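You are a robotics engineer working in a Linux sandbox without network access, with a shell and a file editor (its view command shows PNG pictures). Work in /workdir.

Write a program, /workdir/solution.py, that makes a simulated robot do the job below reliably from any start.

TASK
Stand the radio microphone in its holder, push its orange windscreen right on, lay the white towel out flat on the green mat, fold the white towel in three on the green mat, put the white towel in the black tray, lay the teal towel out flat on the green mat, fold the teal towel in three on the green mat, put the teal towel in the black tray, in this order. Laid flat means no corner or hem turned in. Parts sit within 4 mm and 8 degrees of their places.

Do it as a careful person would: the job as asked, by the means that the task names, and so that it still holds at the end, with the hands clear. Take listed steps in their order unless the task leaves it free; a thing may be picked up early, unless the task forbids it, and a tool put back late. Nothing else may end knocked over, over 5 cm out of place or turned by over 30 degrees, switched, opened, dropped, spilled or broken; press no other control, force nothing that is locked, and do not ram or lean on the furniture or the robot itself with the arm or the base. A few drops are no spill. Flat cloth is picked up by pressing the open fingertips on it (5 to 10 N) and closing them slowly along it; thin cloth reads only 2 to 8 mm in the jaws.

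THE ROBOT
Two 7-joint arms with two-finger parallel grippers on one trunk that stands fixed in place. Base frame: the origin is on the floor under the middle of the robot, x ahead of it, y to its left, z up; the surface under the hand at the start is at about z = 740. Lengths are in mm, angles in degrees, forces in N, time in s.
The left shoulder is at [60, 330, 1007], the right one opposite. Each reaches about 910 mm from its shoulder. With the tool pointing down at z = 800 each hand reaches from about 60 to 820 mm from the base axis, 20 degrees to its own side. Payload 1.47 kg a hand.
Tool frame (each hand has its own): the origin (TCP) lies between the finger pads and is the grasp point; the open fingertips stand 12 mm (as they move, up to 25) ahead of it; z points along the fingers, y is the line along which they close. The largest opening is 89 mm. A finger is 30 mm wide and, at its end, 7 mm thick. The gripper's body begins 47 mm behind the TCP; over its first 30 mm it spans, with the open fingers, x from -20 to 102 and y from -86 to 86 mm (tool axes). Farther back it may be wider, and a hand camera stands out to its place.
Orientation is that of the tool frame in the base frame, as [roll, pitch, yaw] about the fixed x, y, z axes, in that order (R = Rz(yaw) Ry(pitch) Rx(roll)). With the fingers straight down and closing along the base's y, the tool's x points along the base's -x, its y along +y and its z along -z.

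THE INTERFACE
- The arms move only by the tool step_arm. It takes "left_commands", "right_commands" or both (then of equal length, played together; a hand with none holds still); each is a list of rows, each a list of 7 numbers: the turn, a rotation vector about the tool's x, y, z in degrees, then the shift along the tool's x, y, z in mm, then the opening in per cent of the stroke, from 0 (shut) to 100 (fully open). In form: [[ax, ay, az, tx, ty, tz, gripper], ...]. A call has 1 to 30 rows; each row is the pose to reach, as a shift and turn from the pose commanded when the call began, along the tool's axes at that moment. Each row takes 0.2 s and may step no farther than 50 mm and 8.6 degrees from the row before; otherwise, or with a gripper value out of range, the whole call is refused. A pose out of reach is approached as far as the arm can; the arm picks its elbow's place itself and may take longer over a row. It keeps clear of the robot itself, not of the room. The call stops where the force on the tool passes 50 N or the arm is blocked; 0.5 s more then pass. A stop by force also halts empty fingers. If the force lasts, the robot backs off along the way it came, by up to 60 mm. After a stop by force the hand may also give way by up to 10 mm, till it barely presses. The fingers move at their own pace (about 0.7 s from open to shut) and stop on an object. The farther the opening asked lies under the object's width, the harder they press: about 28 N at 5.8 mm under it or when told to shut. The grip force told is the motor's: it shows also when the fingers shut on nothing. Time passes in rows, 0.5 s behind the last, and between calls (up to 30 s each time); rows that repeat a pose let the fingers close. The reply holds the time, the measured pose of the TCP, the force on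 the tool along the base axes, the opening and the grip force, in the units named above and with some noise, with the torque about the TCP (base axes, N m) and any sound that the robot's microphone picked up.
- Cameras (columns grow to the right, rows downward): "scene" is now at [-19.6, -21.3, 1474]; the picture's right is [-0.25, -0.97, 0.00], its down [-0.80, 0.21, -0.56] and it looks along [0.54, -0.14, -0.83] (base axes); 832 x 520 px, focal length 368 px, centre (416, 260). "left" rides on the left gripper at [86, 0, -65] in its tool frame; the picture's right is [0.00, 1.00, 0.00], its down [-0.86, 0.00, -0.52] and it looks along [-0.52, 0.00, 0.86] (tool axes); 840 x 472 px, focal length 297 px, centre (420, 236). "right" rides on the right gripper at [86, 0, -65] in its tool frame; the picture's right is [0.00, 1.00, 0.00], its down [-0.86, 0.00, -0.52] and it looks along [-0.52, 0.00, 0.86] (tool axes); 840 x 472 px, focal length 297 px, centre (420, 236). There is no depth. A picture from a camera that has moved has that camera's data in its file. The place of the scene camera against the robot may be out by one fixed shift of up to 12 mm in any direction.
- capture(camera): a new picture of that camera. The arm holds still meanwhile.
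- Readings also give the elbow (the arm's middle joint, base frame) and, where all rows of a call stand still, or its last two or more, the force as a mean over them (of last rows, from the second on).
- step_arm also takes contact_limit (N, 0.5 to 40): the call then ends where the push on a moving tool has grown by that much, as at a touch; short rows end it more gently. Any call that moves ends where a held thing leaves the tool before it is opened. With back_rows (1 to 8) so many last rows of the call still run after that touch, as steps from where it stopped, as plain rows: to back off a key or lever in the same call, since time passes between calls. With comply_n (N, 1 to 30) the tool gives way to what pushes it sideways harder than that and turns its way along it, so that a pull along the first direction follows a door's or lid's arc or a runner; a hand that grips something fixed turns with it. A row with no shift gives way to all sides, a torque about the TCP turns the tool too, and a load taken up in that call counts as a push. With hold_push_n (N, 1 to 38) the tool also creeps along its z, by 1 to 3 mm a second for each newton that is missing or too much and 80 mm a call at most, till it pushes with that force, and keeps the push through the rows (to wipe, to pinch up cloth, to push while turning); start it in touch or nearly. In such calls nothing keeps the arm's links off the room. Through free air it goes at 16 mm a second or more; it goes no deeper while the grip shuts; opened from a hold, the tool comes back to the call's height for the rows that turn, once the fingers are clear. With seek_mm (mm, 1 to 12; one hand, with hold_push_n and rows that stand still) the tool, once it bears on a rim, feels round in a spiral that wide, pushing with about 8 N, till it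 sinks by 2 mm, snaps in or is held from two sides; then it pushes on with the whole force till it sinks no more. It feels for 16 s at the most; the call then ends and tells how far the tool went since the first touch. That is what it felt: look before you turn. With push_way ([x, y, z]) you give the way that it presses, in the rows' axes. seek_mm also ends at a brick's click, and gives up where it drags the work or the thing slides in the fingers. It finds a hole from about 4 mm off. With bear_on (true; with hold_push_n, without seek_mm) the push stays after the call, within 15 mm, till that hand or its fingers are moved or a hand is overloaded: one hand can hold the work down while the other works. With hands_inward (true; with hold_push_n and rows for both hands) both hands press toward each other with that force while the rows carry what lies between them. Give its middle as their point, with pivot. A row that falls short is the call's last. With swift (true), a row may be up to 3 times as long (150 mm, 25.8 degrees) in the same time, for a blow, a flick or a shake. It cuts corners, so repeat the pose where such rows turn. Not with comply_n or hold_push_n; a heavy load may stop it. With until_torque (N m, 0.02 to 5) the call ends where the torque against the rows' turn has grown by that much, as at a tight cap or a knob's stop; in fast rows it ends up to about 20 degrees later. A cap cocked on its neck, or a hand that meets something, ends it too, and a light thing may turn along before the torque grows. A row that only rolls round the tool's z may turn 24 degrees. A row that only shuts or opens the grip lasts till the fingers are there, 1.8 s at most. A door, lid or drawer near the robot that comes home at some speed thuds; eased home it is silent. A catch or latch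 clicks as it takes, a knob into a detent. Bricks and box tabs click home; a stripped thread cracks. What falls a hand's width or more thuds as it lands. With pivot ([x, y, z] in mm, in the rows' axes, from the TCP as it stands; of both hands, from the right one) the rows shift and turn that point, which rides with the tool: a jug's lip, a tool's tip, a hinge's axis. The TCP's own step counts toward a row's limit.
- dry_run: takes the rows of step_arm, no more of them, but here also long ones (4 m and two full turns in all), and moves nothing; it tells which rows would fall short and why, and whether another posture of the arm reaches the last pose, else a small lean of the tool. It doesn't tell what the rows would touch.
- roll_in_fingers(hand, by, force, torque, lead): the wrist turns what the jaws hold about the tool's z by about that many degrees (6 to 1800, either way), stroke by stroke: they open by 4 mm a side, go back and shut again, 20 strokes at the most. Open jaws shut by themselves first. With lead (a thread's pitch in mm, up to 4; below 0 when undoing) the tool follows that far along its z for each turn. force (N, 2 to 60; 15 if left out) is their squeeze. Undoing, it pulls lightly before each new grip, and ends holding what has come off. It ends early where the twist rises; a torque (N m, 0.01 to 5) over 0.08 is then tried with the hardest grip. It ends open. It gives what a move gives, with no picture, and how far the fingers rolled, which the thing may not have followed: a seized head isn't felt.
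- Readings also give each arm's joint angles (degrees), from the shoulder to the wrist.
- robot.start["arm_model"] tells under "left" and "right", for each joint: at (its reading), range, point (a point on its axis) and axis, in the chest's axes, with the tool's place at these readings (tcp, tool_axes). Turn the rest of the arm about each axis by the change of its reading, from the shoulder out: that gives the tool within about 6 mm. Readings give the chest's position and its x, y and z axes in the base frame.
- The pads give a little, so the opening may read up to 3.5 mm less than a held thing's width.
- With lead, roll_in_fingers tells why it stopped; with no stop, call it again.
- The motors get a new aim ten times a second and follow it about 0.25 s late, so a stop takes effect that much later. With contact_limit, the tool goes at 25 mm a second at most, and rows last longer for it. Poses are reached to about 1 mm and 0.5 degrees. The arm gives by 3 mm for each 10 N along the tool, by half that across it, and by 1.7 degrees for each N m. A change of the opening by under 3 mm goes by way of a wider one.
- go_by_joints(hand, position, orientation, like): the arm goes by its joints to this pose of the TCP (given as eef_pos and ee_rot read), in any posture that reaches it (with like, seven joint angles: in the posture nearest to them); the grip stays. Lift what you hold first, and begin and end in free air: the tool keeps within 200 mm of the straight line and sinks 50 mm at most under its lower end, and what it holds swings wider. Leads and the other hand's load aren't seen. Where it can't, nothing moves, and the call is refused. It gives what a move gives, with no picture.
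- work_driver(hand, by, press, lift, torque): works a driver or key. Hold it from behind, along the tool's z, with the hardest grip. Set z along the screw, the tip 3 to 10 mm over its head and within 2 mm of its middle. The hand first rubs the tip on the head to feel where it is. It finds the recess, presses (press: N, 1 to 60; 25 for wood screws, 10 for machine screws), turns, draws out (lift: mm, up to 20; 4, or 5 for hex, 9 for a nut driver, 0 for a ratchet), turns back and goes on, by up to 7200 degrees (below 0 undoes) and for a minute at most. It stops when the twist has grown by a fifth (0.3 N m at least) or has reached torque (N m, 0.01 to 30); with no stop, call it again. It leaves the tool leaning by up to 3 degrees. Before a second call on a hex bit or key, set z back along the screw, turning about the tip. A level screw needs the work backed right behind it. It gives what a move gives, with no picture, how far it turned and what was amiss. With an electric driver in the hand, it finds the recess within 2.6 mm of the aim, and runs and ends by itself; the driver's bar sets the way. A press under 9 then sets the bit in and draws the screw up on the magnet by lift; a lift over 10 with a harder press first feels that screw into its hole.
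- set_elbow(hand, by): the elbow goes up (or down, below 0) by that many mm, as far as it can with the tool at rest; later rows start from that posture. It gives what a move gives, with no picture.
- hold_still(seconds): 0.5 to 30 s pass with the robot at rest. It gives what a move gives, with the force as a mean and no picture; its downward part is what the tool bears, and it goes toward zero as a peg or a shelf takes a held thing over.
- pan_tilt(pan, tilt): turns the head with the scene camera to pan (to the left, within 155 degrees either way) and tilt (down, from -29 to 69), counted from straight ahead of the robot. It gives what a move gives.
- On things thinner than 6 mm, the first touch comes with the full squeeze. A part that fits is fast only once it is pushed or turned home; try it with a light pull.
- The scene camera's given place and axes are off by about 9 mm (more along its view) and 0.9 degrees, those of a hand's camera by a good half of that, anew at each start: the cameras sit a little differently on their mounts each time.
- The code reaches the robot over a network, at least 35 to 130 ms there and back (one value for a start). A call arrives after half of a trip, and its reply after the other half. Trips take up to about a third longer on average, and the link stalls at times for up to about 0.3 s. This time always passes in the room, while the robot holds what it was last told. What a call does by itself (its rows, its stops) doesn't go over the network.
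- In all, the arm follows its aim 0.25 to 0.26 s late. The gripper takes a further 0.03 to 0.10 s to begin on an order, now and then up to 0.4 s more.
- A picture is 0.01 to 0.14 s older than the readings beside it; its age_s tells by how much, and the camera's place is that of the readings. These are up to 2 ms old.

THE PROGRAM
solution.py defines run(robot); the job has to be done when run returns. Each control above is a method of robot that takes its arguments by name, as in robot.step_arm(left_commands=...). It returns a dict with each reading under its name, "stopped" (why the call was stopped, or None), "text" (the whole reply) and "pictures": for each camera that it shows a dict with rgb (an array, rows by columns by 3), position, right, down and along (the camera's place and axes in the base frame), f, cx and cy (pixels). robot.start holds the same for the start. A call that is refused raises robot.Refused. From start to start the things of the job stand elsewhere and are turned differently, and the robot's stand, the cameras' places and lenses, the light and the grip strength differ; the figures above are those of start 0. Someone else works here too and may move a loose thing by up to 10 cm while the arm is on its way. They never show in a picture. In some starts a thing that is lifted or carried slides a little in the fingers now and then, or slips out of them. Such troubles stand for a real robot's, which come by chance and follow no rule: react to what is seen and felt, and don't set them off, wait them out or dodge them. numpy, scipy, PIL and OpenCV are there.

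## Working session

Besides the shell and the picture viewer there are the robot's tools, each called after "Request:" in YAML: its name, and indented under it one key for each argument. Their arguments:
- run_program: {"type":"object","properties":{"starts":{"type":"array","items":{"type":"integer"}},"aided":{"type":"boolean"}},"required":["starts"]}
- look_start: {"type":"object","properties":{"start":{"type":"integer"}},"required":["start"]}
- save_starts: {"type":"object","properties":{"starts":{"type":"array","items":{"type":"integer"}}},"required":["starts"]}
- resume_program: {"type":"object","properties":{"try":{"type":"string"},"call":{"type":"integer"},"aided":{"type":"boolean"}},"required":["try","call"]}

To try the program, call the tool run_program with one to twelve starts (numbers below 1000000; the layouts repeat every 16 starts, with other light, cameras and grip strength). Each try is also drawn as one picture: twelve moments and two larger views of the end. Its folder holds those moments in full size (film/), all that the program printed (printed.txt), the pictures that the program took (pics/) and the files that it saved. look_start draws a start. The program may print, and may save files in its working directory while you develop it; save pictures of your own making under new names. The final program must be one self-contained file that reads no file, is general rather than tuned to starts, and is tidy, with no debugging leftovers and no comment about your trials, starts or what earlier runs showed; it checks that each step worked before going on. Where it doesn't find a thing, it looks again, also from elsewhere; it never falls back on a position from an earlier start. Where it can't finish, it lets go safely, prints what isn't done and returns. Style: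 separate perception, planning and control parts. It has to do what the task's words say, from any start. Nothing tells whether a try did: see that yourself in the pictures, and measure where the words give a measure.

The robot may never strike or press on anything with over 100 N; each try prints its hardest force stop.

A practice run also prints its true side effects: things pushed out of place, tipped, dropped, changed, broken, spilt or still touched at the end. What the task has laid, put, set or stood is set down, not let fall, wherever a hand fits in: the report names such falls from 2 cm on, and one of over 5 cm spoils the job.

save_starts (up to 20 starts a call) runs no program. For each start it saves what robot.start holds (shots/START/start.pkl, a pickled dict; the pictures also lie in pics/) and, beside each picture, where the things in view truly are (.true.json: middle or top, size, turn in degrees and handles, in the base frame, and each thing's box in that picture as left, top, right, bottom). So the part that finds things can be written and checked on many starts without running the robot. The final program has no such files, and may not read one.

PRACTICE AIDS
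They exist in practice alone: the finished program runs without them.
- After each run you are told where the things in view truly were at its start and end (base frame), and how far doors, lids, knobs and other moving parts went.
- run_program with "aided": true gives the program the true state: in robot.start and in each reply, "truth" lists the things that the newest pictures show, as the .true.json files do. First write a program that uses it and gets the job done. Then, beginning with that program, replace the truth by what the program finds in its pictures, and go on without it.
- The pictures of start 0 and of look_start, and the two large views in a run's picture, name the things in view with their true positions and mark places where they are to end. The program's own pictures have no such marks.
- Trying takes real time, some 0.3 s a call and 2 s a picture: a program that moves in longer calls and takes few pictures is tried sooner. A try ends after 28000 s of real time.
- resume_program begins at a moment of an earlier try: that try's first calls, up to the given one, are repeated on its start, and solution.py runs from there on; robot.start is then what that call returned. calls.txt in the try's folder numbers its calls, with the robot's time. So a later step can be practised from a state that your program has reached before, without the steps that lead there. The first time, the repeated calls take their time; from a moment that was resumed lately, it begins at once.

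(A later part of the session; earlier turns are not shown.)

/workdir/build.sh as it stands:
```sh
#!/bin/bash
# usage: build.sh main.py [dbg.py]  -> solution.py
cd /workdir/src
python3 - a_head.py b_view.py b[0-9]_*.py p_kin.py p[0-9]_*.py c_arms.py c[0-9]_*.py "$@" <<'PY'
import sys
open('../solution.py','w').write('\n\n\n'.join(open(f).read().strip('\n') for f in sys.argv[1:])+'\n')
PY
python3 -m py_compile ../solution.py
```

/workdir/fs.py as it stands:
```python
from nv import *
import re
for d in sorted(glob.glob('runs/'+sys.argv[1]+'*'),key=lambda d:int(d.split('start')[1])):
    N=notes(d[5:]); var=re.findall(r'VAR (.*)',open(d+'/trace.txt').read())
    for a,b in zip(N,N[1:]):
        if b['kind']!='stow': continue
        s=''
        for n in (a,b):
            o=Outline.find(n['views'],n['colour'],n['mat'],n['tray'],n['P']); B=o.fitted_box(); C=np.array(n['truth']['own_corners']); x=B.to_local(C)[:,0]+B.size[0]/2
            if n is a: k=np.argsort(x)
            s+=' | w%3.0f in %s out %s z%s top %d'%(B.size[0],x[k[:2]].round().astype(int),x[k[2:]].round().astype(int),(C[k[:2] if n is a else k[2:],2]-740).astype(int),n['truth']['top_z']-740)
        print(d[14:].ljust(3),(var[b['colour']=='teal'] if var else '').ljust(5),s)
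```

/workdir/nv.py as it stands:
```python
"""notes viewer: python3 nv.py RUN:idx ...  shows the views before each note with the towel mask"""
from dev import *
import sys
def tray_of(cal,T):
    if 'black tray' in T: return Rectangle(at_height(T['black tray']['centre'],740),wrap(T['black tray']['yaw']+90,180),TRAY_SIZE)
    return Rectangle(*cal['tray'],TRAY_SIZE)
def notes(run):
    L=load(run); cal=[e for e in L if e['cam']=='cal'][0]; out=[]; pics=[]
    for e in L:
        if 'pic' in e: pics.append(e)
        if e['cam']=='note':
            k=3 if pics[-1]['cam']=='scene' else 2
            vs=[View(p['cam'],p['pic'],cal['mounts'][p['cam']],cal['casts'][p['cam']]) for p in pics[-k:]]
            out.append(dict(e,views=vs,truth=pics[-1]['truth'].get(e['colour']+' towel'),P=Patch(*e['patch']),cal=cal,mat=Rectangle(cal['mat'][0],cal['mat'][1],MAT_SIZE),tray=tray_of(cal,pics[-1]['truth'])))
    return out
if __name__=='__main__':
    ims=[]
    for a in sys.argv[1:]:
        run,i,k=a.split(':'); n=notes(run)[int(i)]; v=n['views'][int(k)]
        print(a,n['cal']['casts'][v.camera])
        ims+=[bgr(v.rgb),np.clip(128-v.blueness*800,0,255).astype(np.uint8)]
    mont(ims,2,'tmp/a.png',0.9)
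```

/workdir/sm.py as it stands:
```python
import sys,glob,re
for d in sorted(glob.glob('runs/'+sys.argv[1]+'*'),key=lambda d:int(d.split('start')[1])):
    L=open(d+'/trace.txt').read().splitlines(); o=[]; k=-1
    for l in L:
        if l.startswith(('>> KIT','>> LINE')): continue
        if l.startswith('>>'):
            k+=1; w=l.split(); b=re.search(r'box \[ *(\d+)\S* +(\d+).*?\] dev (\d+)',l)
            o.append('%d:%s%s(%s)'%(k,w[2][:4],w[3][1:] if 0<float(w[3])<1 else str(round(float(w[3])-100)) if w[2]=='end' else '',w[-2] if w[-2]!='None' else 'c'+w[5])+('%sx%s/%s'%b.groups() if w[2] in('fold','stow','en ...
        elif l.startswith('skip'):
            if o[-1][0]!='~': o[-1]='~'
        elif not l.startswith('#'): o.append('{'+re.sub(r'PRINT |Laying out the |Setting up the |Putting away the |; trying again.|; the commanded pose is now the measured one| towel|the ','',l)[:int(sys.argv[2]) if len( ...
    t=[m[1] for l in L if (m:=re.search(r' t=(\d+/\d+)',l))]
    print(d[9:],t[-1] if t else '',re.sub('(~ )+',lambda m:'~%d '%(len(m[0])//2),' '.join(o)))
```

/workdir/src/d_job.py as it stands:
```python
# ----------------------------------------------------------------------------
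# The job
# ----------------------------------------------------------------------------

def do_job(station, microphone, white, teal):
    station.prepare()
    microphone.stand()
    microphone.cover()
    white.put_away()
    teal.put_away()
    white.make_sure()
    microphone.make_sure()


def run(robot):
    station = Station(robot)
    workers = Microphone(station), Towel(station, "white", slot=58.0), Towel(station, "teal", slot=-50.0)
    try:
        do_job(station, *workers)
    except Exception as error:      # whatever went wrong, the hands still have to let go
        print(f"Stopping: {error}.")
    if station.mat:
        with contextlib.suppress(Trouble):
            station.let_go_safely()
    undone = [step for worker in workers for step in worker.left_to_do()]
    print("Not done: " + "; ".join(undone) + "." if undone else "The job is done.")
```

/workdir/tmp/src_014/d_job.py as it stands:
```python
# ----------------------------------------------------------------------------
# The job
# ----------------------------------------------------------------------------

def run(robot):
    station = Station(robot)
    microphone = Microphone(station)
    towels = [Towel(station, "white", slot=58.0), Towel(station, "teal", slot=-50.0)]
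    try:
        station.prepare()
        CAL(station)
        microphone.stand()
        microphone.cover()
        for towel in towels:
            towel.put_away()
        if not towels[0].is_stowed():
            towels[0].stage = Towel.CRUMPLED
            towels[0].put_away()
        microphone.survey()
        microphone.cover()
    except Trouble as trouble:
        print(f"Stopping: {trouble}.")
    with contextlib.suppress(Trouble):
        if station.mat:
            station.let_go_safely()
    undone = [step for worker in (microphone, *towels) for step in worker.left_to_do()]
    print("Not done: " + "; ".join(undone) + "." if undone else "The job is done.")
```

```bash
cd /workdir && python3 sm.py 018 50 | sed -E 's/[0-9]+:(two|hang|skew|fold|stow|end)/\1/g' | cut -c1-400; python3 fs.py 018 | cut -c1-220 | head -40
```

```text
start64 551/2204 hang.14(0.26) two(0.51) fold(0.99)295x297/4 fold(0.7)205x297/4 stow(0.35)103x296/5 {traymoved} end15(0.35)101x297/5 ~2 hang.14(0.47) two.60(0.51) two(0.92) two(0.98) fold(1.0)295x295/5 fold(0.7)203x295/4 stow(0.36)102x294/6 {traymoved} end7(0.35)105x298/3 end16(0.35)102x298/5 {The job is done.}
start65 575/2375 hang.16(0.25) ~6 two.35(0.49) ~2 two.74(0.63) two(0.95) fold(0.99)296x296/8 fold(0.69)200x295/3 stow(0.36)98x294/5 end12(0.34)101x296/4 hang.20(0.46) two.63(0.43) two.93(0.99) fold(0.99)293x295/7 fold(0.68)195x295/11 stow(0.34)94x293/12 end13(0.33)97x295/4 end12(0.34)100x296/4 {The job is done.}
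start68 563/2343 hang.17(0.27) ~1 skew.35(0.46) two.98(0.47) two(0.59) fold(1.0)298x297/3 fold(0.69)199x299/3 stow(0.35)95x296/4 end16(0.35)101x295/2 hang.20(0.45) two.71(0.47) fold(0.99)297x297/8 fold(0.69)205x297/8 stow(0.35)102x296/6 end10(0.34)103x296/3 end15(0.35)101x296/3 {The job is done.}
start69 607/2567 {microphone: stopped in row 8 (right hand): held th} hang.17(0.25) two.79(0.49) two(0.64) fold(0.99)296x296/8 fold(0.69)201x295/6 stow(0.36)99x294/4 end16(0.34)97x296/7 ~2 hang.16(0.47) two.62(0.45) two(0.9) fold(0.99)297x297/5 fold(0.69)204x296/5 stow(0.35)101x294/7 end6(0.35)103x297/6 end18(0.34)97x297/7 {The job is done.}
start71 673/2570 hang.17(0.28) two.67(0.51) two.90(0.49) fold(0.96)292x291/8 fold(0.69)200x297/5 stow(0.36)98x297/5 end15(0.35)102x297/3 hang.20(0.45) skew.21(0.52) two.90(0.7) two.97(0.86) fold(1.0)297x297/6 fold(0.68)194x297/4 stow(0.34)93x291/9 end13(0.34)98x299/3 end13(0.35)102x298/3 {The job is done.}
start73 601/2207 hang.17(0.27) two.50(0.41) two(0.61) fold(1.0)298x298/4 fold(0.7)205x298/5 stow(0.36)101x295/9 end12(0.35)101x296/3 ~1 hang.15(0.33) two.49(0.46) fold(0.98)294x293/8 fold(0.7)203x296/5 stow(0.36)101x295/5 end10(0.35)105x297/3 end15(0.35)101x297/3 {The job is done.}
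start74 650/2605 hang.16(0.27) ~2 skew.36(0.48) two.99(0.65) fold(1.0)297x297/5 fold(0.7)202x297/4 stow(0.36)101x296/5 end13(0.34)101x297/6 hang.19(0.47) hang.18(0.41) two.44(0.54) two.94(0.82) fold(1.0)295x297/7 fold(0.69)193x297/6 stow(0.34)92x293/4 end9(0.34)99x300/4 end13(0.34)101x299/5 {The job is done.}
start76 597/2216 hang.16(0.26) two.31(0.49) fold(0.99)294x295/8 fold(0.66)193x295/4 stow(0.35)98x295/3 end15(0.33)97x296/3 hang.19(0.39) two.72(0.49) {teal: right hand does not hold towel} two.95(0.5) fold(1.0)295x295/4 fold(0.69)198x294/7 stow(0.35)95x293/10 end13(0.34)100x297/4 end15(0.33)98x297/3 {The job is done.}
start77 710/2737 hang.17(0.33) skew.32(0.7) two.98(0.75) two.90(0.98) fold(1.0)298x298/4 fold(0.7)206x296/5 stow(0.36)103x296/6 {traymoved} end11(0.35)102x295/3 ~1 hang.18(0.45) two.33(0.48) two(0.8) fold(1.0)297x296/5 fold(0.7)205x295/8 stow(0.36)102x294/5 end7(0.36)106x298/3 end13(0.35)103x296/3 {The job is done.}
start79 742/2752 hang.18(0.27) ~2 two.51(0.47) ~5 two.25(0.51) two(0.76) fold(0.99)294x296/8 fold(0.69)197x297/4 stow(0.34)93x292/8 end12(0.34)97x297/6 ~7 hang.10(0.45) hang.14(0.28) skew.35(0.43) two.96(0.64) fold(0.99)297x297/4 fold(0.69)200x295/5 stow(0.35)97x290/7 end14(0.35)100x298/3 end11(0.34)98x299/6 {The job is done.}
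start82 581/2238 hang.16(0.26) two(0.47) two.84(0.47) fold(0.99)294x298/5 fold(0.69)196x298/5 stow(0.34)95x298/4 end14(0.33)97x296/4 ~2 hang.16(0.48) hang.18(0.48) two(0.9) fold(0.99)295x297/8 fold(0.66)190x298/6 stow(0.39)106x297/5 end16(0.35)102x297/4 end14(0.33)97x297/4 {The job is done.}
start83 777/3057 hang.17(0.25) two(0.49) two.97(0.52) fold(0.98)294x295/8 fold(0.68)196x295/4 stow(0.34)96x296/5 end15(0.33)98x291/6 hang.20(0.45) two.63(0.45) {teal: right hand does not hold towel} two.98(0.46) {teal: right hand does not hold towel} two.44(0.46) two.87(0.51) hang.17(0.52) two.94(0.47) two.55(0.52) two.79(0.56) fold(0.98)296x294/7 fold(0.69)200x296/7 stow(0.36)100x293/6 {traymoved
64         | w206 in [87 87] out [201 203] z[16 12] top 23 | w103 in [90 91] out [6 6] z[28 24] top 28
64         | w203 in [84 89] out [198 200] z[14 15] top 19 | w102 in [88 92] out [4 7] z[23 21] top 24
65         | w201 in [84 87] out [197 199] z[18 14] top 23 | w 98 in [80 88] out [11  7] z[36 21] top 36
65         | w196 in [ 77 112] out [187 195] z[10  9] top 24 | w 95 in [83 75] out [ 8 11] z[28 35] top 36
68         | w199 in [83 84] out [196 197] z[13 18] top 22 | w 95 in [86 88] out [0 7] z[26 28] top 28
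68         | w206 in [84 89] out [196 205] z[14 15] top 18 | w102 in [91 87] out [4 1] z[14 15] top 27
69         | w201 in [84 85] out [197 197] z[12 16] top 23 | w100 in [89 91] out [9 2] z[27 18] top 27
69         | w204 in [86 87] out [200 201] z[14 14] top 21 | w101 in [85 90] out [4 6] z[23 22] top 28
71         | w200 in [81 84] out [192 198] z[18 11] top 22 | w 99 in [80 87] out [10  8] z[30 33] top 33
71         | w195 in [79 86] out [190 190] z[ 9 16] top 20 | w 93 in [87 75] out [9 3] z[29 24] top 30
73         | w205 in [84 85] out [198 204] z[17 18] top 22 | w102 in [90 77] out [11  7] z[32 31] top 32
73         | w203 in [81 84] out [197 200] z[ 9 16] top 21 | w102 in [90 90] out [13  5] z[33 24] top 33
74         | w203 in [83 87] out [196 198] z[17 15] top 19 | w103 in [85 85] out [17  9] z[31 30] top 31
74         | w194 in [82 82] out [187 190] z[10 16] top 21 | w 93 in [84 79] out [ 0 10] z[23 28] top 28
76         | w193 in [84 87] out [188 188] z[14  9] top 20 | w 98 in [87 89] out [ 9 15] z[23 20] top 26
76         | w198 in [82 88] out [192 198] z[17 12] top 19 | w 96 in [85 85] out [12  1] z[28 22] top 28
77         | w207 in [87 87] out [201 202] z[ 9 19] top 20 | w104 in [94 80] out [ 5 11] z[25 29] top 29
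77         | w205 in [87 88] out [203 203] z[15 14] top 20 | w103 in [92 89] out [4 5] z[25 22] top 25
79         | w198 in [78 92] out [191 195] z[18 14] top 19 | w 95 in [82 75] out [4 8] z[31 30] top 32
79         | w200 in [83 86] out [195 197] z[16 15] top 20 | w 97 in [90 88] out [8 7] z[29 27] top 30
82         | w196 in [82 82] out [192 193] z[17  9] top 22 | w 96 in [79 86] out [12 11] z[35 30] top 35
82         | w191 in [96 98] out [184 189] z[15  9] top 18 | w107 in [ 96 100] out [34 27] z[18 18] top 24
83         | w196 in [79 93] out [192 193] z[15 12] top 21 | w 97 in [87 83] out [16 10] z[32 32] top 32
83         | w200 in [84 87] out [198 199] z[17 12] top 19 | w101 in [89 92] out [9 5] z[27 26] top 27
```

```bash
cd /workdir && ./build.sh d_job.py; python3 lint.py; wc solution.py; sed -n 1,330p solution.py
```

```text
unused local onward hand
undefined top self
  2294  11505 107822 solution.py
"""Set up a radio microphone, then lay out, fold and stow two towels, with two arms.

The file has five parts: geometry, perception (pictures in, places out), planning
(places in, poses out), control (poses in, robot calls out) and the job itself.
Lengths are in mm, angles in degrees, forces in N; places are in the base frame.
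"""
import contextlib
import copy
import itertools
from dataclasses import dataclass, replace
from functools import partial

import cv2
import numpy as np
from scipy import ndimage
from scipy.optimize import least_squares
from scipy.spatial.transform import Rotation

HANDS = ("left", "right")
SIDE = {"left": 1.0, "right": -1.0}
OTHER = {"left": "right", "right": "left"}
AHEAD, LEFT, UP = np.eye(3)

TABLE_Z = 740.0
STROKE = 89.0            # largest opening of the jaws
TIP = 25.0               # the shut fingertips stand this far ahead of the TCP
HAND_CAMERA = np.array([86.0, 0.0, -65.0])
FINGER_ROW = 272         # a hand camera sees its own open fingers from this row down
MAT_SIZE = np.array([430.0, 520.0])
TOWEL_SIDE = 300.0


class Trouble(Exception):
    """A step cannot be done as planned."""


class OutOfReach(Trouble):
    """The arms cannot take the planned way."""


# ----------------------------------------------------------------------------
# Geometry
# ----------------------------------------------------------------------------

def norm(v):
    return np.linalg.norm(v, axis=-1)


def unit(v):
    v = np.asarray(v, float)
    return v / np.maximum(norm(v), 1e-9)[..., None]


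def angle_between(a, b):
    return np.degrees(np.arccos(np.clip(np.sum(unit(a) * unit(b), axis=-1), -1, 1)))


def azimuth(v):
    return np.degrees(np.arctan2(v[1], v[0]))


def heading(degrees):
    return np.array([np.cos(np.radians(degrees)), np.sin(np.radians(degrees)), 0.0])


def wrap(degrees, period=360.0):
    return (degrees + period / 2) % period - period / 2


def at_height(p, z):
    return np.array([p[0], p[1], z], float)


def level(v):
    return at_height(v, 0.0)


def turn(rotation_vector):
    return Rotation.from_rotvec(rotation_vector, degrees=True).as_matrix()


def turn_vector(matrix):
    return Rotation.from_matrix(matrix).as_rotvec(degrees=True)


def swing(a, b):
    """The shortest rotation vector that takes direction a to direction b."""
    return unit(np.cross(a, b)) * angle_between(a, b)


def tool_axes(fingers, camera_side):
    """Tool orientation with z along `fingers` and x toward `camera_side`."""
    z = unit(fingers)
    x = unit(camera_side - z * np.dot(camera_side, z))
    return np.column_stack([x, np.cross(z, x), z])


def pointing_down(camera_azimuth, lean=0.0):
    """Fingers down, then swung by `lean` toward the camera's side."""
    return tool_axes(-UP, heading(camera_azimuth)) @ turn([0, lean, 0])


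def hand_boxes(width):
    """The hand as boxes (low corner, high corner) in tool axes: four for the fingers, three for the body."""
    half, tip = width / 2, TIP - 13 * abs(width / STROKE) ** 3.5
    fingers = np.array([[(-15, half, -5), (15, half + 9, tip)], [(-16, half, -47), (16, half + 22, -5)]])
    body = [[(-20, -half - 42, -77), (20, half + 42, -47)], [(20, -30, -110), (110, 30, -47)],
            [(-40, -58, -190), (45, 58, -77)]]
    return np.vstack([fingers, np.sort(fingers * [1, -1, 1], axis=1), body])


def box_corners(boxes):
    return np.array([list(itertools.product(*box.T)) for box in boxes])


@dataclass
class Pose:
    p: np.ndarray
    R: np.ndarray

    def shifted(self, by):
        return Pose(self.p + by, self.R)

    def backed(self, distance):
        return self.shifted(-distance * self.R[:, 2])

    def at_height(self, z):
        return Pose(at_height(self.p, z), self.R)

    def turned(self, rotation_vector, about):
        T = turn(rotation_vector)
        return Pose(about + T @ (self.p - about), T @ self.R)

    def to_base(self, point):
        return self.p + point @ self.R.T

    def to_tool(self, point):
        return (point - self.p) @ self.R

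    @property
    def tip(self):
        return self.p + TIP * self.R[:, 2]


ORIGIN = Pose(np.zeros(3), np.eye(3))


def tip_pose(tip, R):
    """The pose that puts the shut fingertips at `tip`."""
    return Pose(tip - TIP * R[:, 2], R)


def roll_between(a, b):
    """The turn about the fingers that is left once they have been swung from pose a to pose b."""
    return turn_vector((turn(swing(a.R[:, 2], b.R[:, 2])) @ a.R).T @ b.R)[2]


def between(a, b, fractions, extra_roll=0.0):
    """Poses on the straight way from a to b; `extra_roll` of 360 rolls the other way round."""
    tilt, roll = swing(a.R[:, 2], b.R[:, 2]), roll_between(a, b) + extra_roll
    return [Pose(a.p + f * (b.p - a.p), turn(f * tilt) @ a.R @ turn(f * roll * UP)) for f in fractions]


# ----------------------------------------------------------------------------
# Perception: cameras and colours
# ----------------------------------------------------------------------------

@dataclass
class Patch:
    """A level rectangle of the table as a picture: rows run along x, columns along y."""
    origin: np.ndarray
    shape: tuple
    step: float = 1.0

    @classmethod
    def around(cls, centre, size, step=1.0):
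        size = np.broadcast_to(size, 2)
        return cls(np.asarray(centre[:2]) - size / 2, tuple((size / step).astype(int) + 1), step)

    def place(self, cells, z=TABLE_Z):
        xy = self.origin + np.asarray(cells, float) * self.step
        return np.concatenate([xy, np.full(xy.shape[:-1] + (1,), z)], axis=-1)

    def places(self, z=TABLE_Z):
        return self.place(np.moveaxis(np.indices(self.shape), 0, -1), z)

    def read(self, image, places):
        cells = (np.asarray(places)[..., :2] - self.origin) / self.step
        return sample(image, cells[..., ::-1])


def sample(image, pixels):
    """Values of a one-channel image at (column, row) places between its pixels."""
    pixels = np.asarray(pixels, float)
    values = ndimage.map_coordinates(np.asarray(image, np.float32), pixels.reshape(-1, 2).T[::-1],
                                     order=1, mode="nearest")
    return values.reshape(pixels.shape[:-1])


class View:
    """One picture with its camera; `mount` corrects the camera's turn and shift, `cast` its colours."""

    def __init__(self, camera, picture, mount=np.zeros(6), cast=(0.0, 0.0)):
        self.camera = camera
        self.rgb = np.asarray(picture["rgb"])
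        axes = np.column_stack([picture[name] for name in ("right", "down", "along")])
        self.given = Pose(np.array(picture["position"], float), turn(turn_vector(axes)))
        self.focal = picture["f"]
        self.centre = np.array([picture["cx"], picture["cy"]]) - 0.5
        self.remount(mount)
        smooth = cv2.GaussianBlur(self.rgb.astype(np.float32), (0, 0), 0.7)
        red, green, blue = np.moveaxis(np.log(smooth + 4), -1, 0)
        self.smooth = smooth
        self.brightness = smooth.mean(axis=-1)
        self.redness, self.blueness = red - green - cast[0], blue - green - cast[1]
        self.blind = np.zeros(self.brightness.shape, np.uint8)

    def blank_out(self, corners):
        """Marks what a convex body covers."""
        if np.min(self.pose.to_tool(corners)[:, 2]) > 10:
            cv2.fillConvexPoly(self.blind, cv2.convexHull(np.round(self.project(corners)).astype(np.int32)), 1)

    def without(self, places):
        """A copy in which the thing that fills these places does not count."""
        view = copy.copy(self)
        view.blind = self.blind.copy()
        view.blank_out(places.reshape(-1, 3))
        return view

    def remount(self, mount):
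        self.pose = Pose(self.given.to_base(mount[3:]), self.given.R @ turn(mount[:3]))

    def project(self, points):
        local = (np.asarray(points) - self.pose.p) @ self.pose.R
        return self.centre + self.focal * local[..., :2] / np.maximum(local[..., 2:], 1.0)

    def shows(self, points, margin=3):
        pixels = self.project(points)
        return np.all((pixels >= margin) & (pixels < np.array(self.rgb.shape[1::-1]) - margin), axis=-1)

    def rays(self, pixels):
        offsets = (np.asarray(pixels, float) - self.centre) / self.focal
        return unit(np.concatenate([offsets, np.ones(offsets.shape[:-1] + (1,))], axis=-1) @ self.pose.R.T)

    def on_level(self, pixels, z):
        rays = self.rays(pixels)
        return self.pose.p + rays * (z - self.pose.p[2]) / np.minimum(rays[..., 2:], -1e-3)

    def from_above(self, image, patch, z=TABLE_Z, outside=np.nan):
        pixels = self.project(patch.places(z)).astype(np.float32)
        return cv2.remap(np.asarray(image, np.float32), pixels, None, cv2.INTER_LINEAR, borderValue=[outside] * 4)


def disc(radius):
    return cv2.getStructuringElement(cv2.MORPH_ELLIPSE, (2 * radius + 1, 2 * radius + 1))


def opened(mask, radius):
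    return cv2.morphologyEx(mask.astype(np.uint8), cv2.MORPH_OPEN, disc(radius)) > 0


def closed(mask, radius):
    return cv2.morphologyEx(mask.astype(np.uint8), cv2.MORPH_CLOSE, disc(radius)) > 0


def grown(mask, radius):
    return cv2.dilate(mask.astype(np.uint8), disc(radius)) > 0


def blobs(mask, least_area):
    """The connected parts of a mask, largest first."""
    _, labels, stats, _ = cv2.connectedComponentsWithStats(mask.astype(np.uint8), connectivity=4)
    areas = stats[1:, cv2.CC_STAT_AREA]
    return [labels == 1 + index for index in np.argsort(-areas) if areas[index] >= least_area]


def depth_inside(mask):
    """Distance to the mask's edge in pixels, positive inside."""
    inside, outside = (cv2.distanceTransform(part.astype(np.uint8), cv2.DIST_L2, cv2.DIST_MASK_PRECISE)
                       for part in (mask, ~mask))
    return np.clip(np.where(mask, inside - 0.5, 0.5 - outside), -1e3, 1e3)


# ----------------------------------------------------------------------------
# Perception: the mat, which also serves to calibrate the cameras
# ----------------------------------------------------------------------------

@dataclass
class Rectangle:
    centre: np.ndarray
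    yaw: float
    size: np.ndarray

    @classmethod
    def enclosing(cls, places):
        """The smallest rectangle round the places, its first side the one nearer to the x axis."""
        centre, size, yaw = cv2.minAreaRect(np.ascontiguousarray(places[:, :2], np.float32))
        swapped = abs(wrap(yaw, 180)) > 45
        return cls(at_height(centre, TABLE_Z), wrap(yaw, 90), np.array(size[::-1] if swapped else size))

    @property
    def axes(self):
        return np.array([heading(self.yaw), heading(self.yaw + 90)])

    def to_base(self, local):
        return self.centre + np.asarray(local, float) @ self.axes

    def to_local(self, places):
        return (places - self.centre) @ self.axes.T

    def margin(self, places):
        """How far the places lie inside the rectangle."""
        return np.min(self.size / 2 - np.abs(self.to_local(places)), axis=-1)


def mat_coloured(view):
    return (view.redness < -0.2) & (view.blueness < -0.18) & (view.brightness > 25)


def find_mat(view):
    patch = Patch.around([450, -100], np.array([900, 1500]), step=3)
    parts = blobs(opened(view.from_above(mat_coloured(view), patch, outside=0) > 0.5, 3), 1500)
    if not parts:
        return None
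    found = Rectangle.enclosing(patch.place(np.argwhere(np.any(parts, axis=0))))
    return Rectangle(found.centre, found.yaw, MAT_SIZE) if np.all(abs(found.size - MAT_SIZE) < 45) else None


def rough_marks(view, mat):
    """Pixels on the rim of the green area, as rows of (column, row, mat axis, place on that axis)."""
```

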